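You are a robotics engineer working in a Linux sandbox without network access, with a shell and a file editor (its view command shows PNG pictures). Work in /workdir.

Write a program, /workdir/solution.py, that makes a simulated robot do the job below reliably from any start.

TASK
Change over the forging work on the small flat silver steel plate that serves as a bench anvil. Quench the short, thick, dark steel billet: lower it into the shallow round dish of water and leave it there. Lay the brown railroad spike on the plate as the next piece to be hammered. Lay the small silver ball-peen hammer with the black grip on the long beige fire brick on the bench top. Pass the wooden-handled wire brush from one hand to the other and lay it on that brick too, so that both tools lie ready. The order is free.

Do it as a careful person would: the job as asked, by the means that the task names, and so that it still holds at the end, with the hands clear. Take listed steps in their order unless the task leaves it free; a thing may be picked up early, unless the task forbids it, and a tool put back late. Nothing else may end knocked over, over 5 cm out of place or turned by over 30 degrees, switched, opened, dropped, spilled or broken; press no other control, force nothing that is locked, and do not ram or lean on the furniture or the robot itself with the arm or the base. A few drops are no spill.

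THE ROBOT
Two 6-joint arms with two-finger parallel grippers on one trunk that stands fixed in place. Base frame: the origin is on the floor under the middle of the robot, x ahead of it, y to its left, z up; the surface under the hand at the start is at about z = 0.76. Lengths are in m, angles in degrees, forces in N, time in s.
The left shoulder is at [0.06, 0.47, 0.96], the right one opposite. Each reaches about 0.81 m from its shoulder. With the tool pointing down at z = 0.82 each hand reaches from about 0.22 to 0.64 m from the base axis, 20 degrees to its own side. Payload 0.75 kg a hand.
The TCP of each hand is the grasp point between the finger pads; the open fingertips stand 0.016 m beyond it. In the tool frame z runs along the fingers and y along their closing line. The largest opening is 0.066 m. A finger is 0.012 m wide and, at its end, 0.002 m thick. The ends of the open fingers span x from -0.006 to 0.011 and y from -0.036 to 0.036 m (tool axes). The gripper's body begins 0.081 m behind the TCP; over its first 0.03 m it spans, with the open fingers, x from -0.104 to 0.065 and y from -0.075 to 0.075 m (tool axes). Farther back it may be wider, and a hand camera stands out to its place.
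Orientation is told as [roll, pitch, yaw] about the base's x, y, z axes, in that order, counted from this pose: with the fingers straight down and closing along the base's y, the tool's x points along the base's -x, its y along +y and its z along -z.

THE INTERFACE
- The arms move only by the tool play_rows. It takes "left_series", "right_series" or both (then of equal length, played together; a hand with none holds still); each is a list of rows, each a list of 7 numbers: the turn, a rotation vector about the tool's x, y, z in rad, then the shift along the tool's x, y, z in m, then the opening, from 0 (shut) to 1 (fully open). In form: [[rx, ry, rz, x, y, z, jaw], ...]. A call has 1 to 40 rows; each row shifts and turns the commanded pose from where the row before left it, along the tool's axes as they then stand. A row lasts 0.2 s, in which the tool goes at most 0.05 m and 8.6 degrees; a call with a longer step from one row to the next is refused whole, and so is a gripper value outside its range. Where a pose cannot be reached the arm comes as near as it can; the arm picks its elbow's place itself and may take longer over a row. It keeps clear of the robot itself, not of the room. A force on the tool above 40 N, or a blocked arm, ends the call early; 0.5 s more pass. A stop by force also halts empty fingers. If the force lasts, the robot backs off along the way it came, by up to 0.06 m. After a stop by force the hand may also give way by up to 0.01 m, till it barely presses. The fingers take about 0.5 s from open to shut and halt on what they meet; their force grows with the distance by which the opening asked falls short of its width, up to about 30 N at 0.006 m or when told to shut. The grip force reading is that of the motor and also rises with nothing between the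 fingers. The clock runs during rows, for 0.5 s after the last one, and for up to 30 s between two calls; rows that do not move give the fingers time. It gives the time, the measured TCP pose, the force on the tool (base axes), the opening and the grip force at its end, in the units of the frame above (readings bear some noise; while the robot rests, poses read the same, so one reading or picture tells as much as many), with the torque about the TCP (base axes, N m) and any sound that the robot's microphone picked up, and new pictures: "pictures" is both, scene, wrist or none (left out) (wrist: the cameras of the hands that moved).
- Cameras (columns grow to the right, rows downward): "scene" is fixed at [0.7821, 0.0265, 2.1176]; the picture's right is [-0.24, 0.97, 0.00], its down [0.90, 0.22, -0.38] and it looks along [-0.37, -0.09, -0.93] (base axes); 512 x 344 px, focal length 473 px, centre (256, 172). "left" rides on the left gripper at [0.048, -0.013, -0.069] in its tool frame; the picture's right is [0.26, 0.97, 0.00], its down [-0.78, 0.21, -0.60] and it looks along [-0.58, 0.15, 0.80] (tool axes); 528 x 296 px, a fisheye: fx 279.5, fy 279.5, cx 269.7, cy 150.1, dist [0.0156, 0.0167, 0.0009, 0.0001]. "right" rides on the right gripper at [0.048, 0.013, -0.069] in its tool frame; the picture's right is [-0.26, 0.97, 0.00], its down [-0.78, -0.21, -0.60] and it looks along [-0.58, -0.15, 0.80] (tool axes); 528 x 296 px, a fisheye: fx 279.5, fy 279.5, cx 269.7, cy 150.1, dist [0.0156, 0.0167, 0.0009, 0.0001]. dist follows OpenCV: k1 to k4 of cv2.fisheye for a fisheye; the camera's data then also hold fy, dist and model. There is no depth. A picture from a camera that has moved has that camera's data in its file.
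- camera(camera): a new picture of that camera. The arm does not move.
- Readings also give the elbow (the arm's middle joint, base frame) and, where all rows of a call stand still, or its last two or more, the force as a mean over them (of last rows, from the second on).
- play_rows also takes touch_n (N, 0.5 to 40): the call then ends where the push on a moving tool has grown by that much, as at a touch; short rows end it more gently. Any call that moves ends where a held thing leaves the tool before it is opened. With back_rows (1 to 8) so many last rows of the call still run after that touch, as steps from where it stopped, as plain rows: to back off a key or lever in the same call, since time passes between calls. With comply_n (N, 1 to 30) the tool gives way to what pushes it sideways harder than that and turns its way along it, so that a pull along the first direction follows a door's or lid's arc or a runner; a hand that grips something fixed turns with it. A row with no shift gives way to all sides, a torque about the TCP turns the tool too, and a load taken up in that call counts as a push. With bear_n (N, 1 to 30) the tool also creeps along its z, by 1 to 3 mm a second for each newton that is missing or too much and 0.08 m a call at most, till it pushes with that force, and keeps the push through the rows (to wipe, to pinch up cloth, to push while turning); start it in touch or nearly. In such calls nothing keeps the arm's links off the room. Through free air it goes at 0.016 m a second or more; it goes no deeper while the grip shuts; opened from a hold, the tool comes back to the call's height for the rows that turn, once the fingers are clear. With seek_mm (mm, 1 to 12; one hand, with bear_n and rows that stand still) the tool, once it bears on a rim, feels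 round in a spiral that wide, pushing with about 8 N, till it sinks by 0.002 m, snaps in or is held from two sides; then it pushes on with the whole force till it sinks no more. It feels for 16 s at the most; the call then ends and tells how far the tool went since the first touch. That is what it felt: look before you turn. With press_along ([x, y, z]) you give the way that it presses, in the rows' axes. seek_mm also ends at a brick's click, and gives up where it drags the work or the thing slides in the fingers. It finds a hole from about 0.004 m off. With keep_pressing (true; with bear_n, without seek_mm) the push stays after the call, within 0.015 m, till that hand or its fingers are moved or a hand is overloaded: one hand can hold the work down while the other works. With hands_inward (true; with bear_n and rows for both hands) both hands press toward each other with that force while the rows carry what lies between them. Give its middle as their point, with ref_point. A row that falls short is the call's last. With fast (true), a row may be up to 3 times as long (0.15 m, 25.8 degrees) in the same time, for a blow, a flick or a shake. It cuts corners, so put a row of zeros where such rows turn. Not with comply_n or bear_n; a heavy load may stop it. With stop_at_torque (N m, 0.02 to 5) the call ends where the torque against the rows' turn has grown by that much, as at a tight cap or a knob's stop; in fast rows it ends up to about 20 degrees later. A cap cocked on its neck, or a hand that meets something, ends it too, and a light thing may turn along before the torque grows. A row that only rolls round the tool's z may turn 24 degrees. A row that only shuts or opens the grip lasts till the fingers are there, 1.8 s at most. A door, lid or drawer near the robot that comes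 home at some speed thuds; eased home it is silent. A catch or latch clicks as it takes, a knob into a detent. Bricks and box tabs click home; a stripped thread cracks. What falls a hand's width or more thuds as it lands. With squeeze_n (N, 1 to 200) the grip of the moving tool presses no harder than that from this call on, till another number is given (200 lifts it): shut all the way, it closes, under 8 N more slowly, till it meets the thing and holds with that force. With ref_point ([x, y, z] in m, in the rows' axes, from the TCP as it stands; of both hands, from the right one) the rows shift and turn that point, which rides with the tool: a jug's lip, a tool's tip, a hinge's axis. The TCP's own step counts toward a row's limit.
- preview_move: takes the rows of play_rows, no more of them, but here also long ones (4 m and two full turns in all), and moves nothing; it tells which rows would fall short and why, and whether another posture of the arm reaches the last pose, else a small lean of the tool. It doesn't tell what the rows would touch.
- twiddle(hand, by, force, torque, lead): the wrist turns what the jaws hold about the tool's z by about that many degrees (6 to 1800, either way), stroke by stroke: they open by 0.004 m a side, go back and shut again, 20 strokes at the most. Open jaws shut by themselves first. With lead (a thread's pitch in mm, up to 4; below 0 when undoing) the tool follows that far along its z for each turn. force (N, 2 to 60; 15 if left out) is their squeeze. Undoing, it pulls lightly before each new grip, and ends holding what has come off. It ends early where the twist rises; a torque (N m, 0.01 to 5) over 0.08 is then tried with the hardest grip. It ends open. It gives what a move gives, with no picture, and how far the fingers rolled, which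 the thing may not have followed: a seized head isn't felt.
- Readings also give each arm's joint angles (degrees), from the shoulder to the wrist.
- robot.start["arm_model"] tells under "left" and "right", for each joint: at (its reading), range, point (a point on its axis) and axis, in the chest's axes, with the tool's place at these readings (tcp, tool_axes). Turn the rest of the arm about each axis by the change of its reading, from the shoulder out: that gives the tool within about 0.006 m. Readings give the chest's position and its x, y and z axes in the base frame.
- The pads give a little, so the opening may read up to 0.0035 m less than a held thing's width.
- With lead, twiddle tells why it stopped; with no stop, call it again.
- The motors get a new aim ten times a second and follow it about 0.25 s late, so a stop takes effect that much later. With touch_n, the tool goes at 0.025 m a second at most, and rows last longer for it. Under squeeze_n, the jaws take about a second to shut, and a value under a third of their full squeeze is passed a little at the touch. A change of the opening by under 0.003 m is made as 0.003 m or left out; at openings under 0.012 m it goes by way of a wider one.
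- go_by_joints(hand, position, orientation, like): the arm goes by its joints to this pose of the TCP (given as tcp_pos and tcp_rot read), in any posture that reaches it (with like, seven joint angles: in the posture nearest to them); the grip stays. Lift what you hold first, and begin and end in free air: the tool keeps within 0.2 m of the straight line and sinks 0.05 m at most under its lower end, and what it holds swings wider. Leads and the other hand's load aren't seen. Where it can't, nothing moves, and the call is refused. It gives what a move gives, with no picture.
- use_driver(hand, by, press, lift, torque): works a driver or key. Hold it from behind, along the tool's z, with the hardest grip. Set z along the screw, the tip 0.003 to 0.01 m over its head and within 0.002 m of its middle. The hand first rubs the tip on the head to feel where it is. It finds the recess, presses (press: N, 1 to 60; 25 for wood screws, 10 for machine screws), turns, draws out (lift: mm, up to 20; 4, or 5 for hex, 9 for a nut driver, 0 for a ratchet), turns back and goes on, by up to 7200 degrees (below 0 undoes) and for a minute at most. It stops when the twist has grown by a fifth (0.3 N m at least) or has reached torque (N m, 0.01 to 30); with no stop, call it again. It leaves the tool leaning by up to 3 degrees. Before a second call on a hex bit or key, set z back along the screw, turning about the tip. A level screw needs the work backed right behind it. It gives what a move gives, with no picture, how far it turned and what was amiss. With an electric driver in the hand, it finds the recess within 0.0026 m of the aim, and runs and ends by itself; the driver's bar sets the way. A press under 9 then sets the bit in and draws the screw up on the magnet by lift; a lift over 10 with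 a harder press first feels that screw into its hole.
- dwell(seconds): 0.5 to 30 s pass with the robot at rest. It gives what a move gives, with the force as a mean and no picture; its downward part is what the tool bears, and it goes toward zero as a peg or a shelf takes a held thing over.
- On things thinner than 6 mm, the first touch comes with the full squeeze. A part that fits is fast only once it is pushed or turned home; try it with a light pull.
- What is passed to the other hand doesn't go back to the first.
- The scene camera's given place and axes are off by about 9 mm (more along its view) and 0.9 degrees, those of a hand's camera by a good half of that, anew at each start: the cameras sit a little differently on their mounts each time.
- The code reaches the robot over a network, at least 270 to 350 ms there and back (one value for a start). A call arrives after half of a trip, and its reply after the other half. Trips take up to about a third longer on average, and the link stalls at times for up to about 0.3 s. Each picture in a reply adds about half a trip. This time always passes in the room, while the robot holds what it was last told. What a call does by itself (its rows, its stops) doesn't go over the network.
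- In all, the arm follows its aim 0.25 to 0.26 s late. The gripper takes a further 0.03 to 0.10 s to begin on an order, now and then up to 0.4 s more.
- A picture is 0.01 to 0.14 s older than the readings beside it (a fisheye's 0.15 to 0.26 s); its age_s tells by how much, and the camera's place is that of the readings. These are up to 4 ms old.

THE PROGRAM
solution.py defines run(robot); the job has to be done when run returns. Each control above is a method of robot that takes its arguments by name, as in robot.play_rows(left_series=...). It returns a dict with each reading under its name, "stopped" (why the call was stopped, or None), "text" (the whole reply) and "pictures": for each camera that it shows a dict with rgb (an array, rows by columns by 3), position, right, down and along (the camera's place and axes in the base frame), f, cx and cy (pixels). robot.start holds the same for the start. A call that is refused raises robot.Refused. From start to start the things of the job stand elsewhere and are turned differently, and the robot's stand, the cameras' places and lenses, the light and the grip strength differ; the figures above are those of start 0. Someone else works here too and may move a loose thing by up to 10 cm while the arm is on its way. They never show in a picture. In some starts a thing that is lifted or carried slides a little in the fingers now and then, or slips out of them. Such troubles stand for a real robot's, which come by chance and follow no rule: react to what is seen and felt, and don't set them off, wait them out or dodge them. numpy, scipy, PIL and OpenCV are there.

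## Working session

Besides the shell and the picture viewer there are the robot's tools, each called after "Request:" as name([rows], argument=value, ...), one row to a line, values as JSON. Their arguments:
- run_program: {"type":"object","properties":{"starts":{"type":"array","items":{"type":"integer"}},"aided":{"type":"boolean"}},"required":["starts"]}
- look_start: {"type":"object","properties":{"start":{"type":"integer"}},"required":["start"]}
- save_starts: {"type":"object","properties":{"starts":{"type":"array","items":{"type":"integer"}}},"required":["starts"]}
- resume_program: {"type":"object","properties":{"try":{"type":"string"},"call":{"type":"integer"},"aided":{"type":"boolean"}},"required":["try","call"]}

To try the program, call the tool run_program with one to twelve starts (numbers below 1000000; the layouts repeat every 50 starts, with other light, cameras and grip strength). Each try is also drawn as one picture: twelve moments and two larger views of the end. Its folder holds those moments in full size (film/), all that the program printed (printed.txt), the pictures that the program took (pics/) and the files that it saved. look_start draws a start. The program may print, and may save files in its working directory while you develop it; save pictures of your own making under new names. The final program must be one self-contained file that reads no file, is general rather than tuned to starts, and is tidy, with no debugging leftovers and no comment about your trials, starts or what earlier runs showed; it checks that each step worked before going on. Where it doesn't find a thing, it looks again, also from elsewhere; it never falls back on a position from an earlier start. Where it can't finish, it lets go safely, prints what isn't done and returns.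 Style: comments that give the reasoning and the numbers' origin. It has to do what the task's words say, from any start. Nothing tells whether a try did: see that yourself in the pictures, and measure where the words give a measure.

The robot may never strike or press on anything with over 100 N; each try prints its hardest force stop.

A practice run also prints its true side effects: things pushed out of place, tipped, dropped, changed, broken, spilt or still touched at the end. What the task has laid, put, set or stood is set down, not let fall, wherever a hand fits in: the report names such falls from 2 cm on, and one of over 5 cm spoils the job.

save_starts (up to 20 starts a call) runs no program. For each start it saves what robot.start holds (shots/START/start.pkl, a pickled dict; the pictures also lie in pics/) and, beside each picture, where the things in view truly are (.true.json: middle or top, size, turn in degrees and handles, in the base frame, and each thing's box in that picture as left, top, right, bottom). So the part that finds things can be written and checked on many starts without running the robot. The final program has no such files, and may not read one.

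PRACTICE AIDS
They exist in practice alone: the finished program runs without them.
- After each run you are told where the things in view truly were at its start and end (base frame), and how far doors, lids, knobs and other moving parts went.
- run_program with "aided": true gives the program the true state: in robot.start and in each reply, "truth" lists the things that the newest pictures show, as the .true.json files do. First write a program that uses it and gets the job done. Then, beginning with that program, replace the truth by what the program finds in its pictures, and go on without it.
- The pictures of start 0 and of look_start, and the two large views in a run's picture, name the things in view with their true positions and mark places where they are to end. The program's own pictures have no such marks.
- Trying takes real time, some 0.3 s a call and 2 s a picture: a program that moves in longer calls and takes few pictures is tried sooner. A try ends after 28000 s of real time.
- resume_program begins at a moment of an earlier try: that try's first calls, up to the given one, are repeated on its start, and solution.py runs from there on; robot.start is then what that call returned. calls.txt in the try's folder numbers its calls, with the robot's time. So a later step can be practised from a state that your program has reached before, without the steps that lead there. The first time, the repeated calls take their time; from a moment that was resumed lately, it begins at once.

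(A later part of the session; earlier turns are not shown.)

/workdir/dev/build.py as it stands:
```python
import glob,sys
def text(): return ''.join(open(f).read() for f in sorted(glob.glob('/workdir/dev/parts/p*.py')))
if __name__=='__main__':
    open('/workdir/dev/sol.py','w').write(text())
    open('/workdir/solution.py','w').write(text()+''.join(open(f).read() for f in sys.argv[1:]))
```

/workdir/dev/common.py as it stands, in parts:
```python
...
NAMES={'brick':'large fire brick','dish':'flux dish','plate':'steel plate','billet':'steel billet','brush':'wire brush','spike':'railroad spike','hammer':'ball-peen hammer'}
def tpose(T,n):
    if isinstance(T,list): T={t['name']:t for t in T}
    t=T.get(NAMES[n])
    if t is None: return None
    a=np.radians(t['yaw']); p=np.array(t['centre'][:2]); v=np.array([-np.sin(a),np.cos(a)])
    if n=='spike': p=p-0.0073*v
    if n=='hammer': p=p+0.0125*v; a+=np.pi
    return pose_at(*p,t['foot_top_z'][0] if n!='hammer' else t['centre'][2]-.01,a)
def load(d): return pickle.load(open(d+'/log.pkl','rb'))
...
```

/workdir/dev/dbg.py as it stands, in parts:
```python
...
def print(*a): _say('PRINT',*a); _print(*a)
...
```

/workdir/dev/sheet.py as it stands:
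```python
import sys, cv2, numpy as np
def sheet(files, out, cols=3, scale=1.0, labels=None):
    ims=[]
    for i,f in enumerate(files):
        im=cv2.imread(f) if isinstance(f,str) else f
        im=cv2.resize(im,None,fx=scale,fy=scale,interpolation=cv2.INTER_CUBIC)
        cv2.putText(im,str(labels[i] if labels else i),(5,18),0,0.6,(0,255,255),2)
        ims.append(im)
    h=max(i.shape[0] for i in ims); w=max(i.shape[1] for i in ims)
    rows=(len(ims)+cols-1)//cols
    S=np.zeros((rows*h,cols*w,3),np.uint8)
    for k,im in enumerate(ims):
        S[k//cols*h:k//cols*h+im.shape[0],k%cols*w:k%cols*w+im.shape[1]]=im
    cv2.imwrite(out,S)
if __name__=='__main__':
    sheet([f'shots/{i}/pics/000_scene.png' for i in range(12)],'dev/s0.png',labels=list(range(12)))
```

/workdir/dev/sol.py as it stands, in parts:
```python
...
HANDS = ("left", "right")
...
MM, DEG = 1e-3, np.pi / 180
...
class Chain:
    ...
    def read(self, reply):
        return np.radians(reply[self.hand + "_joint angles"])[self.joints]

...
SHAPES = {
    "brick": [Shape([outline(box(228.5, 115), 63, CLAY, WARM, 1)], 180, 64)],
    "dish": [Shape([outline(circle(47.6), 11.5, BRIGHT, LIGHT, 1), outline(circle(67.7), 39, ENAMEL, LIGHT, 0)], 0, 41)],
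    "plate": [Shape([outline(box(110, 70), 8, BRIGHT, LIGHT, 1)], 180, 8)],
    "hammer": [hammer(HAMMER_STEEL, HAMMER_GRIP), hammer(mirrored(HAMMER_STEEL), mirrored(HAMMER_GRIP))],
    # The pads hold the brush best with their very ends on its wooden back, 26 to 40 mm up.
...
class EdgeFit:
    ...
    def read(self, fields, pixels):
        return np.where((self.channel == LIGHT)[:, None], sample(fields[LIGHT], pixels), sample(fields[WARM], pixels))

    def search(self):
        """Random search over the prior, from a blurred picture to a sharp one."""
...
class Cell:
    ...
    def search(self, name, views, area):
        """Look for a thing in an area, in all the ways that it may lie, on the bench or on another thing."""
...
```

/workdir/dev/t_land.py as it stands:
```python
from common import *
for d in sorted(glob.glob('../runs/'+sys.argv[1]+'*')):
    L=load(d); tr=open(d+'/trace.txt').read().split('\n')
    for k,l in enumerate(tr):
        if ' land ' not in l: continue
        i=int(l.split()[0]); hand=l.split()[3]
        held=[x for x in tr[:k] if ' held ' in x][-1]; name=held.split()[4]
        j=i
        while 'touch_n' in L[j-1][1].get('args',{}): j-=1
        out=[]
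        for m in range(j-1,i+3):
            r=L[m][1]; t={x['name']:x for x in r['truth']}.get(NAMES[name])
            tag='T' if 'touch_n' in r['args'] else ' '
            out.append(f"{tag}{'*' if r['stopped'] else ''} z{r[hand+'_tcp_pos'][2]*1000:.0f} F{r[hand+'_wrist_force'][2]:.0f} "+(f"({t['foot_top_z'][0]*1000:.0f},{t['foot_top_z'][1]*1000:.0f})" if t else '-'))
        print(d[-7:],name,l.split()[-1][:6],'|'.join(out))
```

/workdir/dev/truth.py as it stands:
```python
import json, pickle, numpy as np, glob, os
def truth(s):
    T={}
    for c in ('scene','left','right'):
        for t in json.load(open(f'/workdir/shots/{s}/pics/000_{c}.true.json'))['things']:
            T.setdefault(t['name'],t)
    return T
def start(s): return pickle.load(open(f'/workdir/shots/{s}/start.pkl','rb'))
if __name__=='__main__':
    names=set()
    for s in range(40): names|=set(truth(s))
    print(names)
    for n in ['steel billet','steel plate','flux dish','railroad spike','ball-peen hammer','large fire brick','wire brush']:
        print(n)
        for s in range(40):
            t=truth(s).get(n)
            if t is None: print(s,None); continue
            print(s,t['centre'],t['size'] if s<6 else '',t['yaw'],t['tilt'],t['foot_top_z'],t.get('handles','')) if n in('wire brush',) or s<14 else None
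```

```bash
cd /workdir/dev; python3 -c "
from common import *
L=load('../runs/012_start2')
for i in list(range(99,115))+list(range(140,150)):
    m,r=L[i]
    if m!='play_rows': continue
    rows=np.array(r['args'].get('left_series',[[0]*7]))
    print(i,len(rows),np.array(r['left_tcp_pos'])*1000,r['goal']['left'][:3]*1000,r['left_wrist_force'],r['left_joint angles'],r['left_grip_width'],(r['stopped'] or '')[:20])
print(L[104][1]['text'][:400])
"; sed -n '/transfer brush/,/transfer billet/p' ../runs/012_start4/trace.txt | cut -c1-170
```

```text
99 3 [422.4 -28.5 814.4] [419.  -32.7 813.9] [4.3, -4.4, 5.5] [49.4, 52.9, 0.0, 55.3, 17.2, 56.8, -49.3] 0.0458 
101 7 [421.1 -28.9 790.2] [419.  -32.7 789.9] [4.0, -3.4, 6.0] [49.5, 54.8, 0.0, 56.3, 17.8, 53.9, -50.4] 0.0458 
102 3 [421.1 -28.7 789.8] [419.  -32.7 789.9] [-14.2, 18.8, 4.8] [49.5, 54.9, 0.0, 56.3, 17.8, 53.9, -50.4] 0.0276 
103 7 [413.8 -21.7 800. ] [419.  -32.7 843.4] [0.3, 1.4, -13.3] [49.5, 54.6, 0.0, 54.0, 16.7, 60.5, -48.2] 0.0276 
104 3 [417.7 -25.2 808.8] [419.  -32.7 843.4] [-6.5, 8.0, -2.0] [49.5, 54.5, 0.0, 52.6, 16.5, 61.0, -48.2] 0.0276 stopped in row 3 (le
105 6 [415.9 -22.5 807.3] [419.  -32.7 843.4] [-18.2, 20.8, -1.8] [49.5, 54.3, 0.0, 53.2, 16.3, 61.2, -48.0] 0.0276 stopped in row 6 (le
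106 6 [417.1 -23.3 808. ] [419.  -32.7 843.4] [-4.4, 4.9, -1.7] [49.5, 54.2, 0.0, 53.3, 16.3, 60.8, -48.2] 0.0276 stopped in row 6 (le
107 3 [416.5 -22.4 807.5] [414.3 -27.3 813.1] [7.7, -8.8, -3.0] [49.5, 54.3, 0.0, 53.3, 16.2, 61.1, -48.1] 0.0276 
108 9 [514.7  57.5 784.8] [520.3  49.4 813.1] [23.9, -19.5, -11.7] [39.4, 54.2, 0.0, 58.0, 11.2, 51.5, -27.6] 0.0276 
109 4 [516.9  57.  783.3] [520.3  49.4 800.4] [17.2, -13.9, -6.9] [39.4, 54.2, 0.0, 58.6, 11.2, 50.1, -27.6] 0.0276 
110 3 [519.3  57.2 786.1] [520.3  49.4 800.4] [-1.6, 0.2, -13.0] [39.3, 54.1, 0.0, 58.1, 10.9, 50.2, -27.5] 0.0276 
111 3 [522.1  56.3 792.8] [520.3  49.4 800.4] [22.0, -17.5, -15.5] [39.2, 53.8, 0.0, 57.6, 10.7, 50.6, -27.3] 0.0276 
112 3 [523.2  57.4 793.4] [520.3  49.4 800.4] [-10.4, 8.3, -2.6] [39.1, 53.7, 0.0, 57.6, 10.5, 50.6, -27.5] 0.0276 stopped in row 3 (le
113 3 [521.9  55.9 793.3] [520.3  49.4 800.4] [1.6, -1.8, -2.8] [39.2, 53.7, 0.0, 57.6, 10.8, 50.7, -27.5] 0.0276 
114 17 [522.9  55.1 791.1] [520.3  49.4 756.4] [8.6, -5.2, -2.4] [39.2, 53.7, 0.0, 58.1, 10.9, 49.3, -27.6] 0.0276 stopped in row 5 (le
140 3 [520.2  57.8 780.5] [518.   50.4 782. ] [-8.3, 8.0, 3.1] [39.4, 54.0, 0.0, 59.8, 10.5, 47.4, -26.9] 0.0458 
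141 3 [520.1  57.5 780.4] [518.   50.4 782. ] [10.4, -7.9, 6.5] [39.4, 54.0, 0.0, 59.9, 10.6, 47.3, -26.9] 0.0276 
142 8 [508.3  65.3 799.7] [518.   50.4 842.1] [0.1, 0.8, -14.7] [39.5, 51.5, 0.0, 60.0, 9.8, 53.6, -25.5] 0.0276 
143 3 [519.8  54.7 825.5] [518.   50.4 842.1] [11.4, -8.9, -19.5] [39.5, 51.4, 0.0, 55.5, 9.6, 55.8, -25.5] 0.0276 
144 3 [519.7  55.6 825.6] [518.   50.4 842.1] [-10.1, 9.2, -1.9] [39.5, 51.3, 0.0, 55.5, 9.4, 56.0, -25.5] 0.0276 stopped in row 2 (le
145 4 [515.1  57.6 815.5] [518.   50.4 842.1] [23.9, -20.3, -9.3] [39.5, 51.3, 0.0, 57.4, 10.0, 54.7, -25.7] 0.0276 
146 3 [515.3  58.4 816.1] [518.   50.4 842.1] [-5.6, 5.2, -1.6] [39.5, 51.2, 0.0, 57.4, 9.8, 54.8, -25.7] 0.0276 stopped in row 3 (le
147 5 [514.7  58.3 815.1] [518.   50.4 842.1] [24.6, -20.5, -10.1] [39.5, 51.2, 0.0, 57.8, 10.1, 54.4, -25.9] 0.0276 
148 11 [418.6 225.8 829.3] [423.7 219.1 842.1] [15.8, -8.1, -11.7] [31.8, 18.9, 0.0, 114.5, 11.2, 28.9, -22.6] 0.0276 
t: 207.7
left_tcp_pos: [0.4177, -0.0252, 0.8088]
left_tcp_rot: [-2.5, -19.1, -90.7]
left_wrist_force: [-6.5, 8.0, -2.0]
left_mean force: [16.48, -19.84, -24.03]
left_ft_torque: [-0.4, -0.21, 0.15]
left_grip_width: 0.0276
left_grasp_force: 32.2
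left_joint angles: [49.5, 54.5, 0.0, 52.6, 16.5, 61.0, -48.2]
left_elbow: [0.2411, 0.2581, 1.086]
right_tcp_pos: [0.0917, -0.226, 1.0181]
right_tcp_rot: [0.
 47 t0 > transfer brush
 47 t0   best_pass left right -> (2.51,left,[100 0 37 180 35 0],0.009)
 59 t0   seems_moved brush True [(147, 0.0)]
 59 t0   best_pass left right -> (1.99,left,[100 0 37 180 35 0],0.009)
 63 t0   still brush (left) False found 0.59 share 1.00 [309 146 760 84 0 0] [369 78 760 90 0 0]
 63 t0   search brush (left) True shape0 [369 78 760 90 0 0] last 0.55
 63 t0   best_pass left right -> (1.6,left,[100 0 37 180 35 0],0.009)
 69 t0   seems_moved brush False [(149, 0.52)]
 69 t0 > grasp left brush [100 0 37 180 35 0]
 71 t140 > hand_over left right
 72 t142     held left brush [371 79 760 90 -0 0] true [0.366, 0.081, 0.799] 90.0 2 [0.777, 0.821] w 0.0294
 73 t144     held left brush [365 85 778 90 2 2] true [0.368, 0.076, 0.819] 89.0 1 [0.797, 0.841] w 0.0294
 74 t147 STOP stopped in row 9 (left hand): the held thing left the tool; the commanded pose is now the measured one
 74 t147     held left brush [369 80 798 90 0 0] true [0.41, -0.031, 0.783] 90.0 13 [0.733, 0.833] w 0.0294
 74 t147 PRINT Trouble: the brush has slipped out of the left hand.
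 77 t155 > survey
 78 t0   still hammer (scene) True found 0.32 share 1.00 [553 -221 824 -11 -0 -0] [553 -221 824 350 0 0]
 78 t0   search brush (scene) True shape0 [400 -56 760 95 0 0] last 0.29
 78 t0 > transfer brush
 78 t0   best_pass left right -> (3.24,left,[100 0 37 180 35 0],0.009)
 80 t0   still brush (left) False found 0.49 share 0.84 [401 -58 760 95 0 0] [399 -28 760 92 0 0]
 80 t0   search brush (left) True shape0 [399 -28 760 92 0 0] last 0.22
 80 t0   best_pass left right -> (1.72,left,[100 0 37 180 35 0],0.009)
 82 t0   best_pass left right -> (2.54,left,[100 0 37 180 35 0],0.009)
 84 t0   still brush (left) False found 0.48 share 1.00 [399 -45 760 93 0 0] [401 -61 760 92 0 0]
 84 t0   search brush (left) True shape0 [401 -59 760 92 0 0] last 0.20
 84 t0   best_pass left right -> (3.17,left,[100 0 37 180 35 0],0.009)
 91 t0   seems_moved brush True [(146, 0.17)]
 91 t0   best_pass left right -> (2.93,left,[100 0 37 180 35 0],0.009)
 99 t0 > grasp left brush [100 0 37 180 35 0]
101 t195 > hand_over left right
102 t198     held left brush [400 -51 760 93 0 -0] true [0.396, -0.032, 0.827] 92.0 33 [0.736, 0.917] w 0.0253
103 t199     held left brush [394 -43 839 93 3 2] true [0.404, -0.039, 0.859] 94.0 32 [0.772, 0.946] w 0.0252
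104 t202     held left brush [402 -49 872 93 0 0] true [0.399, -0.13, 0.882] 92.0 31 [0.796, 0.967] w 0.0252
105 t204     held left brush [395 -140 896 90 -1 -2] true [0.4, -0.138, 0.812] 91.0 27 [0.734, 0.89] w 0.0252
106 t206     held left brush [396 -146 821 90 -2 -2] true [0.396, -0.14, 0.795] 91.0 19 [0.733, 0.857] w 0.0252
107 t210     held left brush [391 -139 787 90 0 -0] true [0.396, -0.14, 0.795] 91.0 19 [0.733, 0.856] w 0.0252
108 t0     held left brush [392 -139 787 90 0 -0] true [0.396, -0.14, 0.795] 91.0 19 [0.733, 0.856] w 0.0252
109 t0     held left brush [392 -139 787 90 0 -0] true [0.396, -0.14, 0.795] 91.0 19 [0.733, 0.856] w 0.0252
109 t0   check_load [101 0 37 180 35 0] [95 3 20 178 49 1]
110 t215     held left brush [394 -126 782 91 14 0] true [0.396, -0.14, 0.794] 91.0 18 [0.733, 0.855] w 0.0252
111 t216     held left brush [394 -125 781 91 14 0] true [0.396, -0.14, 0.794] 91.0 18 [0.733, 0.855] w 0.0252
112 t219     held left brush [394 -125 781 91 14 0] true [0.395, -0.14, 0.794] 90.0 18 [0.733, 0.855] w 0.0252
113 t220     held left brush [394 -126 782 91 14 0] true [0.395, -0.14, 0.794] 90.0 18 [0.733, 0.854] w 0.0252
114 t222     held left brush [393 -125 780 91 14 1] true [0.398, -0.139, 0.793] 91.0 18 [0.733, 0.854] w 0.0252
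115 t223     held right brush [394 -125 780 91 14 1] true [0.398, -0.139, 0.793] 91.0 18 [0.733, 0.854] w 0.0296
116 t226     held right brush [394 -125 779 91 14 1] true [0.398, -0.14, 0.793] 91.0 18 [0.733, 0.853] w 0.0296
117 t230     held right brush [394 -125 779 91 14 1] true [0.398, -0.14, 0.793] 91.0 18 [0.733, 0.852] w 0.0296
117 t230 > deliver right
118 t234     held right brush [394 -125 778 91 14 1] true [0.395, -0.143, 0.885] 90.0 13 [0.836, 0.934] w 0.0296
119 t235     held right brush [390 -129 871 90 13 3] true [0.399, -0.14, 0.907] 91.0 14 [0.855, 0.959] w 0.0295
120 t241     held right brush [395 -126 894 91 14 0] true [0.546, -0.277, 0.925] -9.0 1 [0.902, 0.948] w 0.0295
121 t0     held right brush [549 -276 909 -10 1 1] true [0.546, -0.277, 0.925] -9.0 1 [0.902, 0.949] w 0.0295
122 t0     held right brush [549 -276 909 -10 1 1] true [0.546, -0.277, 0.925] -9.0 1 [0.902, 0.949] w 0.0295
122 t0   seems_moved brick True [(24, 0.1), (113, 0.41)]
122 t0   stand_off right [ 0.6 -0.3  0.8] -> [485 -320 931 -12 35 -0]
123 t244     held right brush [549 -276 909 -10 1 1] true [0.481, -0.316, 0.915] -11.0 0 [0.895, 0.936] w 0.0295
124 t0     held right brush [484 -315 900 -12 0 1] true [0.481, -0.317, 0.915] -11.0 0 [0.895, 0.936] w 0.0295
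124 t0   still hammer (scene) True found 0.30 share 1.00 [552 -223 823 -11 -0 -0] [552 -227 823 350 0 0]
125 t247     held right brush [484 -315 900 -12 0 1] true [0.546, -0.278, 0.902] -10.0 2 [0.878, 0.925] w 0.0295
126 t0     held right brush [549 -277 886 -10 1 2] true [0.546, -0.278, 0.902] -10.0 2 [0.878, 0.925] w 0.0295
127 t0     held right brush [549 -277 886 -10 1 2] true [0.546, -0.278, 0.902] -10.0 2 [0.878, 0.925] w 0.0295
127 t0 > set_down right [546 -278 824 -10 -0 -0] brick
128 t250     held right brush [549 -277 886 -10 1 2] true [0.548, -0.277, 0.88] -10.0 2 [0.856, 0.905] w 0.0295
129 t252     held right brush [552 -275 864 -10 2 2] true [0.543, -0.279, 0.86] -9.0 1 [0.839, 0.881] w 0.0295
130 t254     held right brush [546 -277 844 -10 0 0] true [0.544, -0.278, 0.844] -9.0 1 [0.823, 0.865] w 0.0295
131 t256     held right brush [547 -277 828 -10 0 -0] true [0.544, -0.278, 0.844] -10.0 1 [0.823, 0.865] w 0.0295
131 t256   land 0.862 -> 0.00457
134 t264 > survey
135 t0   still brick (scene) True found 0.31 share 1.00 [571 -251 760 170 0 0] [571 -259 760 170 0 0]
135 t0   still hammer (scene) True found 0.30 share 1.00 [552 -226 823 -10 -0 -0] [550 -226 823 350 0 0]
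135 t0 > transfer billet
```

```bash
cd /workdir/dev; sed -i "s/hand=l.split()\[3\]/hand=l.split()[3] if l.split()[3] in HANDS else l.split()[2]/" t_land.py; python3 - <<'EOF'
f='/workdir/dev/t_land.py'
s=open(f).read()
s=s.replace("hand=l.split()[3] if l.split()[3] in HANDS else l.split()[2]","hand=[w for w in l.split() if w in HANDS]; hand=hand[0] if hand else [x for x in tr[:k] if ' held ' in x][-1].split()[3]")
open(f,'w').write(s)
EOF
python3 t_land.py 012 | cut -c1-200
cat > t_slide.py <<'EOF'
from common import *
import re
for d in sorted(glob.glob('../runs/'+sys.argv[1]+'*')):
    L=load(d); tr=open(d+'/trace.txt').read().split('\n'); out={}; key=None
    rows=[l for l in tr if ' held ' in l or ' grasp ' in l]
    n=0
    for a,b in zip(rows,rows[1:]):
        if ' grasp ' in a: n+=1; continue
        if ' grasp ' in b: continue
        w=a.split(); i=int(w[0]); name=w[4]
        if int(b.split()[0])!=i+1: continue
        est=np.array(re.search(r'\[(.*?)\]',b).group(1).split(),float)   # estimate after call i
        t={x['name']:x for x in L[i][1]['truth']}[NAMES[name]]; P=tpose([t],name)
        ax=np.array([np.cos(est[3]*DEG),np.sin(est[3]*DEG)])
        dxy=P[:2]*1000-est[:2]; zmid=np.mean(t['foot_top_z'])*1000-SHAPES[name][0].top*500+(1.5 if name=='hammer' else 0)
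        out.setdefault((n,name,w[3]),[]).append((dxy@ax,zmid-est[2],(t['foot_top_z'][1]-t['foot_top_z'][0])*1000-SHAPES[name][0].top*1000))
    for k,v in out.items():
        v=np.array(v); print(d[-7:],k[1],k[2][0],'du',np.round(v[:,0]).astype(int).tolist()[::2],'dz',np.round(v[:,1]).astype(int).tolist()[::2],'ext',int(v[:,2].max()))
EOF
python3 t_slide.py 012 | sed 's/, / /g' | cut -c1-170
```

```text
_start1 hammer 0.0003   z859 F0 (837,864)|T* z841 F-3 (821,846)|  z841 F-1 (819,847)|  z885 F-8 (819,847)
_start1 brush 0.0079   z878 F4 (835,887)|T* z866 F-3 (824,867)|T* z866 F-2 (824,868)|  z866 F-2 (824,864)|  z907 F-8 (824,864)
_start1 billet 0.0075   z802 F1 (777,801)|T* z790 F-3 (766,790)|T* z790 F-1 (765,789)|  z790 F-0 (764,786)|  z836 F-9 (764,786)
_start1 spike 0.0125   z802 F-1 (781,798)|T* z797 F-2 (776,793)|T* z796 F-1 (775,792)|  z796 F-1 (768,784)|  z838 F-8 (768,784)
start12 hammer 0.0017   z862 F-2 (837,866)|T* z854 F-5 (830,857)|T* z849 F-4 (826,852)|T* z847 F-4 (824,850)|T* z843 F-4 (822,846)|  z843 F-2 (820,847)|  z887 F-8 (820,847)
start12 brush 0.014   z872 F-1 (828,891)|T* z868 F-2 (824,886)|T* z868 F-2 (824,886)|  z869 F-2 (824,864)|  z911 F-8 (824,864)
start12 billet 0.0022   z801 F2 (780,803)|T* z786 F-4 (765,789)|T* z784 F0 (764,786)|  z782 F-2 (764,786)|  z828 F-9 (764,786)
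start12 spike 0.0095   z802 F-1 (785,801)|T* z796 F-2 (779,795)|T* z794 F-2 (777,794)|  z794 F0 (768,784)|  z838 F-8 (768,784)
start15 hammer -0.000   z863 F0 (839,865)|T* z844 F-6 (822,846)|  z844 F-1 (819,847)|  z887 F-9 (819,847)
start15 brush -0.001   z882 F5 (847,888)|T* z858 F1 (824,865)|  z858 F-0 (824,864)|  z902 F-9 (824,864)
start15 billet 0.0062   z812 F0 (784,808)|T* z799 F-3 (773,796)|T* z797 F-2 (771,794)|  z797 F-0 (764,786)|  z838 F-8 (764,786)
start15 spike -0.000   z811 F1 (788,808)|T* z789 F-1 (768,786)|  z789 F-0 (768,784)|  z832 F-9 (768,784)
_start2 hammer -0.001   z862 F1 (840,866)|T* z842 F-2 (822,845)|  z842 F-2 (820,847)|  z886 F-8 (820,847)
_start2 brush -0.002   z882 F5 (847,890)|T* z858 F-2 (824,864)|  z857 F-2 (824,864)|  z906 F-10 (824,864)
_start2 billet 0.0109   z793 F-3 (771,793)|T* z791 F-2 (768,792)|  z791 F-1 (760,782)|  z833 F-8 (760,782)
_start2 billet -0.000   z805 F1 (784,807)|T* z785 F1 (764,788)|  z785 F-0 (764,786)|  z832 F-10 (764,786)
_start2 spike 0.0062   z810 F0 (789,807)|T* z796 F-3 (775,792)|T* z796 F-1 (775,792)|  z796 F-0 (768,784)|  z838 F-8 (768,784)
start23 hammer 0.0077   z864 F-5 (841,865)|T* z853 F-0 (830,856)|T* z853 F-1 (829,855)|  z852 F2 (819,847)|  z893 F-8 (819,847)
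start23 brush -0.005   z885 F4 (838,892)|T* z858 F-1 (824,864)|  z858 F0 (824,864)|  z906 F-10 (824,864)
start23 billet 0.0112   z807 F1 (779,802)|T* z799 F-2 (770,794)|T* z798 F-1 (770,793)|  z797 F-0 (760,782)|  z837 F-9 (760,782)
start23 billet -0.000   z807 F-2 (783,808)|T* z802 F-2 (779,803)|T* z799 F-2 (776,801)|T* z787 F-3 (765,789)|  z787 F-1 (764,786)|  z831 F-7 (764,786)
start23 spike 0.0002   z809 F2 (787,806)|T* z789 F-2 (768,784)|  z789 F-1 (768,784)|  z832 F-8 (768,784)
start35 hammer 0.0147   z862 F-2 (838,868)|T* z856 F-3 (832,861)|T* z856 F-1 (832,861)|  z856 F-1 (820,847)|  z898 F-9 (820,847)
start35 brush 0.0162   z882 F2 (830,895)|T* z879 F-1 (827,893)|T* z878 F-0 (827,893)|  z878 F0 (824,864)|  z919 F-9 (824,864)
start35 billet -0.000   z799 F2 (783,807)|T* z779 F-2 (764,787)|  z779 F-1 (764,786)|  z826 F-9 (764,786)
start35 spike 0.0088   z808 F0 (792,811)|T* z792 F-2 (777,795)|T* z792 F-3 (776,794)|  z792 F-1 (768,784)|  z836 F-9 (768,784)
_start4 hammer 0.0067   z865 F-3 (836,862)|T* z858 F-3 (829,855)|T* z851 F-3 (823,849)|T* z851 F-4 (822,849)|  z851 F-2 (820,847)|  z890 F-4 (820,847)
_start4 brush 0.0045   z883 F2 (839,881)|T* z867 F-1 (823,865)|T* z867 F-2 (823,865)|  z866 F-2 (824,864)|  z914 F-10 (824,864)
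_start4 billet 0.0074   z806 F2 (784,808)|T* z795 F-3 (773,797)|T* z794 F0 (772,796)|  z794 F0 (764,786)|  z835 F-8 (764,786)
_start4 spike 0.0121   z809 F-8 (787,808)|T* z802 F-4 (779,803)|T* z800 F-3 (777,801)|T* z799 F-3 (776,800)|  z799 F-1 (768,784)|  z844 F-8 (768,784)
_start5 hammer 0.0189   z860 F1 (839,866)|T* z859 F-3 (838,864)|  z864 F-4 (844,869)|  z852 F-7 (833,858)
_start5 hammer 0.0007   z797 F3 (776,803)|T* z777 F-0 (757,782)|  z776 F-1 (757,782)|  z823 F-9 (757,782)
_start5 hammer 0.0129   z856 F-0 (838,861)|T* z854 F-3 (836,859)|T* z853 F-2 (836,859)|  z853 F-1 (819,848)|  z894 F-10 (819,848)
_start5 brush 0.0070   z874 F-2 (839,883)|T* z863 F-3 (826,871)|T* z864 F-2 (827,872)|  z867 F-1 (824,864)|  z910 F-8 (824,864)
_start5 billet -0.000   z805 F0 (783,807)|T* z784 F-2 (764,786)|  z785 F-1 (764,786)|  z831 F-9 (764,786)
_start5 spike 0.0020   z803 F-1 (783,803)|T* z787 F-2 (767,787)|  z787 F-1 (768,784)|  z829 F-9 (768,784)
_start7 hammer 0.0114   z866 F-1 (840,870)|T* z856 F-4 (832,859)|T* z856 F-2 (831,859)|  z856 F-2 (820,847)|  z903 F-9 (820,847)
_start7 brush 0.0005   z880 F5 (839,885)|T* z860 F0 (824,865)|  z860 F-0 (824,864)|  z909 F-10 (824,864)
_start7 billet 0.0126   z799 F-1 (780,804)|T* z794 F-2 (775,799)|T* z794 F-1 (775,799)|  z797 F1 (764,786)|  z835 F-9 (764,786)
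_start7 spike -5.63e   z803 F1 (782,805)|T* z786 F-3 (768,785)|  z785 F-1 (768,784)|  z827 F-9 (768,784)
_start9 hammer -0.001   z865 F2 (840,869)|T* z843 F-1 (822,845)|  z843 F-2 (820,847)|  z884 F-8 (820,847)
_start9 brush -0.002   z880 F6 (844,895)|T* z858 F-1 (824,864)|  z858 F-2 (824,864)|  z906 F-10 (824,864)
_start9 billet 0.0108   z797 F1 (781,804)|T* z791 F-4 (774,797)|T* z790 F0 (774,797)|  z790 F-2 (764,786)|  z840 F-6 (764,786)
_start9 spike 0.0007   z806 F-1 (788,807)|T* z786 F-2 (768,786)|  z786 F-0 (768,784)|  z828 F-9 (768,784)
_start1 hammer r du [-3 -5 -5 -5 -4] dz [-2 -2 -2 -2 -2] ext 10
_start1 brush l du [1 -1 -2 -1 1 0 0] dz [0 0 -2 -2 0 -1 -1] ext 13
_start1 brush r du [1 1 1 3 3 3] dz [-1 -1 -1 -4 -2 -7] ext 21
_start1 billet l du [-1 0 0 -2] dz [1 -6 -6 -5] ext 5
_start1 spike l du [-2 -1 -2 -1 -2 -2 -2 -1] dz [1 -5 -5 -6 -5 -5 -4 -5] ext 8
start12 hammer r du [-1 -3 -3 -3 -3] dz [-2 -4 -4 -3 -4] ext 12
start12 brush l du [3 0 1 1 1 2 2 2 2] dz [-1 3 2 3 2 2 2 2 2] ext 30
start12 brush r du [1 2 1 5 4 3 3] dz [2 2 2 -2 -2 -3 -2] ext 35
start12 billet l du [-2 -1 -2 -3 -2] dz [0 -4 -2 -2 -2] ext 3
start12 spike l du [2 1 2 1 2] dz [-1 0 0 0 0] ext 6
start15 hammer r du [-4 -3 -3 -4] dz [-1 -1 -1 -2] ext 7
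start15 brush l du [2 1 2 2 12 12 12 13] dz [0 -1 0 -1 -2 0 0 0] ext 9
start15 brush r du [13 13 14 15 15] dz [0 1 1 2 1] ext 12
start15 billet r du [3 3 3 4] dz [0 1 1 1] ext 4
start15 spike r du [-2 -3 -3 -3] dz [0 0 1 1] ext 7Traceback (most recent call last):
  File "/workdir/dev/t_slide.py", line 13, in <module>
    t={x['name']:x for x in L[i][1]['truth']}[NAMES[name]]; P=tpose([t],name)
                                              ~~~~~^^^^^^
KeyError: 'the'
```

```bash
cd /workdir/dev; sed -i "s/rows=\[l for l in tr if ' held ' in l or/rows=[l for l in tr if '    held ' in l or/" t_slide.py; sed -i "s/if ' held ' in x/if '    held ' in x/g" t_land.py; python3 t_slide.py 012 | sed 's/, / /g' | cut -c1-170 | tail -n +16; grep -h "held.*brush" ../runs/012_start12/trace.txt | cut -c1-140 | head -8;  grep -h "held.*brush" ../runs/012_start35/trace.txt | cut -c1-140 | awk 'NR%2==1'
```

```text
_start2 hammer r du [4 1 2 2] dz [-1 0 0 0] ext 3
_start2 brush l du [-1 0 -1 0 0 1 2] dz [0 -1 -1 -1 2 3 2] ext 12
_start2 brush r du [1 1 0 -2 0] dz [2 3 2 4 4] ext 9
_start2 billet l du [2 2 2 1 3 1] dz [0 0 0 -1 0 -1] ext 5
_start2 billet l du [1 0 1 1 1 1 2 1 1] dz [0 0 -1 2 2 2 2 0 0] ext 5
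_start2 spike r du [-2 -1 -1 -3] dz [0 1 1 1] ext 5
start23 hammer r du [-6 1 1 -3 1 0 0 1] dz [-2 1 1 -2 0 0 0 0] ext 9
start23 brush l du [2 1 1 2 3 4 4 4] dz [0 -1 0 0 0 0 0 0] ext 13
start23 brush r du [4 4 5 -2 0] dz [0 0 -1 2 2] ext 14
start23 billet r du [-3 -2 -2] dz [1 0 0] ext 2
start23 billet l du [-3 -9 -10 -10 -11] dz [-1 3 3 2 2] ext 4
start23 spike r du [3 2 2 2] dz [0 2 1 1] ext 7
start35 hammer r du [1 -1 1 1] dz [-2 -4 -3 -2] ext 12
start35 brush l du [-4 -4 -5 -5 -4 -4 -4] dz [1 1 2 0 2 2 0] ext 3
start35 brush r du [-4 -4 -3 -1 -1 -1] dz [1 0 1 0 0 0] ext 26
start35 billet l du [-3 1 1 0] dz [2 0 1 0] ext 8
start35 spike l du [-4 -2 -2 -3 -3] dz [0 0 1 0 1] ext 5
_start4 hammer r du [1 5 5 7 6 6 5] dz [-2 -2 -2 -5 -6 -6 -6] ext 8
_start4 brush l du [-4] dz [1] ext 3
_start4 brush l du [11 10 -1 -1 -15 -14 -14] dz [-32 -34 -12 -12 -7 -8 -6] ext 141
_start4 brush r du [-14 -15 -14 -3 -3 -3 -3 -3] dz [-6 -6 -7 -4 -4 -4 -4 -4] ext 81
_start4 billet l du [-6 -5 -5 -6] dz [0 1 1 1] ext 5
_start4 spike l du [-2 1 1 1 1] dz [-2 0 0 0 0] ext 8
_start5 hammer r du [-7 -7 -7 -6 -6 -8] dz [0 -2 -2 -1 -2 -1] ext 8
_start5 hammer r du [-6 -4 -4 -4 -4] dz [0 -2 -2 -2 -1] ext 3
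_start5 brush l du [5 4 4 5 4 4 4] dz [0 0 0 0 0 0 1] ext 14
_start5 brush r du [4 4 5 6 5 5] dz [0 0 0 -4 -4 -3] ext 16
_start5 billet l du [-4 -2 -1 -2] dz [0 0 0 0] ext 6
_start5 spike r du [1 -3 -3 -2] dz [0 -2 -2 -1] ext 7
_start7 hammer r du [-5 -3 -3 -4 -4 -5 -4] dz [-2 -2 -2 -2 -2 -2 -1] ext 14
_start7 brush l du [5 4 4 3 6 6 6] dz [-1 0 2 0 -2 -1 -2] ext 6
_start7 brush r du [6 6 6 5 5] dz [-2 -2 -2 -2 -2] ext 14
_start7 billet l du [-4 -1 -1 -2 -3] dz [-1 -1 -1 0 -1] ext 5
_start7 spike l du [8 5 5 6 5 5 6] dz [0 0 0 -1 0 0 0] ext 12
_start9 hammer r du [2 6 6 6] dz [-2 0 0 0] ext 8
_start9 brush l du [-1 -4 -3 -3 4 5 5 5] dz [0 0 0 1 4 4 4 4] ext 11
_start9 brush r du [5 5 6 1 2] dz [4 4 4 5 5] ext 20
_start9 billet l du [2 3 4 3 4 4 2 3] dz [0 -1 -1 0 0 0 0 0] ext 6
_start9 spike l du [1 -2 -2 0 -1 -2] dz [0 0 0 -1 0 0] ext 10
 63 t126     held left brush [315 309 760 -40 -0 0] true [0.313, 0.305, 0.82] -39.0 1 [0.797, 0.843] w 0.0294
 64 t128     held left brush [312 308 801 -39 -2 -1] true [0.317, 0.304, 0.832] -40.0 1 [0.81, 0.853] w 0.0294
 65 t132     held left brush [317 306 813 -40 -0 0] true [0.372, 0.022, 0.827] -90.0 6 [0.794, 0.86] w 0.0294
 66 t134     held left brush [369 22 804 -90 -0 1] true [0.372, 0.019, 0.812] -90.0 6 [0.779, 0.844] w 0.0294
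 67 t135     held left brush [371 19 789 -90 0 2] true [0.36, 0.021, 0.808] -90.0 7 [0.773, 0.844] w 0.0294
 68 t137     held left brush [357 22 786 -90 -1 -1] true [0.359, 0.021, 0.824] -91.0 6 [0.789, 0.858] w 0.0294
 69 t138     held left brush [357 21 801 -90 -1 -1] true [0.362, 0.02, 0.827] -90.0 6 [0.792, 0.862] w 0.0294
 70 t142     held left brush [360 21 804 -90 -1 -0] true [0.363, 0.019, 0.829] -90.0 6 [0.794, 0.863] w 0.0294
 55 t120     held left brush [266 235 760 101 -0 0] true [0.256, 0.234, 0.811] 103.0 1 [0.789, 0.833] w 0.0292
 57 t126     held left brush [263 236 797 101 0 0] true [0.365, -0.081, 0.84] 92.0 1 [0.819, 0.861] w 0.0292
 59 t130     held left brush [367 -79 802 90 0 -1] true [0.361, -0.086, 0.818] 92.0 1 [0.797, 0.84] w 0.0292
 61 t0     held left brush [360 -80 796 90 -0 -0] true [0.36, -0.085, 0.816] 92.0 1 [0.796, 0.837] w 0.0292
 63 t138     held left brush [361 -81 796 92 -6 -0] true [0.359, -0.085, 0.815] 92.0 1 [0.795, 0.836] w 0.0292
 65 t141     held left brush [358 -80 793 91 -5 -0] true [0.359, -0.084, 0.814] 92.0 0 [0.794, 0.835] w 0.0292
 67 t145     held left brush [358 -80 793 91 -5 -0] true [0.358, -0.084, 0.813] 92.0 0 [0.793, 0.834] w 0.0292
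 69 t148     held right brush [358 -80 792 92 -5 0] true [0.355, -0.085, 0.812] 91.0 0 [0.791, 0.833] w 0.0296
 71 t155     held right brush [357 -82 790 92 -6 0] true [0.354, -0.086, 0.81] 91.0 0 [0.79, 0.83] w 0.0296
 73 t160     held right brush [350 -88 845 92 -7 2] true [0.356, -0.085, 0.891] 91.0 1 [0.869, 0.913] w 0.0296
 75 t0     held right brush [559 -251 887 -52 -1 2] true [0.558, -0.251, 0.907] -52.0 5 [0.877, 0.938] w 0.0296
 77 t170     held right brush [559 -251 887 -52 -1 2] true [0.559, -0.25, 0.886] -53.0 5 [0.856, 0.916] w 0.0296
 79 t173     held right brush [559 -259 843 -53 0 -0] true [0.557, -0.257, 0.86] -53.0 5 [0.827, 0.893] w 0.0296
```

```bash
cd /workdir/dev; cat > t_clear.py <<'EOF'
from common import *
import re
for d in sorted(glob.glob('../runs/'+sys.argv[1]+'*')):
    L=load(d); tr=open(d+'/trace.txt').read().split('\n'); out=[]
    for k,l in enumerate(tr):
        m=re.search(r'seems_moved (brick|dish|plate)',l)
        if m:
            h=[x for x in tr[:k] if '    held ' in x][-1]; i=int(l.split()[0]); hand=h.split()[3]
            foot=float(re.findall(r'\[(.*?)\]',h)[-1].split(',')[0]); top={'brick':.824,'dish':.801,'plate':.768}[m.group(1)]
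            r=L[i-2][1]
            out.append(f"{h.split()[4]} {1000*(foot-top):.0f} (g{1000*(r['goal'][hand][2]-r[hand+'_tcp_pos'][2]):.0f} e{r[hand+'_joint angles'][3]:.0f})")
    print(d[-7:],' | '.join(out))
EOF
python3 t_clear.py 012
```

```text
_start1 hammer 23 (g-8 e73) | brush 53 (g-14 e50) | billet 28 (g-11 e85) | spike 33 (g-17 e61)
start12 hammer 20 (g-9 e67) | brush 44 (g-14 e65) | billet 27 (g-7 e68) | spike 38 (g-15 e71)
start15 hammer 19 (g-5 e69) | brush 61 (g-18 e82) | billet 37 (g-22 e51) | spike 37 (g-20 e79)
_start2 hammer 24 (g-4 e68) | brush 52 (g-3 e114) | billet 8 (g13 e114) | spike 37 (g-17 e65)
start23 hammer 22 (g-9 e62) | brush 61 (g-16 e108) | billet 32 (g-14 e49) | spike 37 (g-20 e67)
start35 hammer 21 (g-7 e78) | brush 53 (g-17 e68) | billet 38 (g-14 e99) | spike 28 (g-3 e72)
_start4 hammer 30 (g-16 e64) | brush 78 (g-18 e94) | billet 43 (g-23 e57) | spike 23 (g-4 e73)
_start5 hammer 21 (g-3 e56) | hammer 33 (g-12 e56) | brush 59 (g-10 e47) | billet 33 (g-14 e82) | spike 28 (g-10 e61)
_start7 hammer 20 (g-10 e97) | brush 47 (g-3 e109) | billet 24 (g-2 e58) | spike 36 (g-18 e58)
_start9 hammer 25 (g-12 e76) | brush 54 (g-9 e124) | billet 37 (g-14 e103) | spike 39 (g-18 e75)
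```

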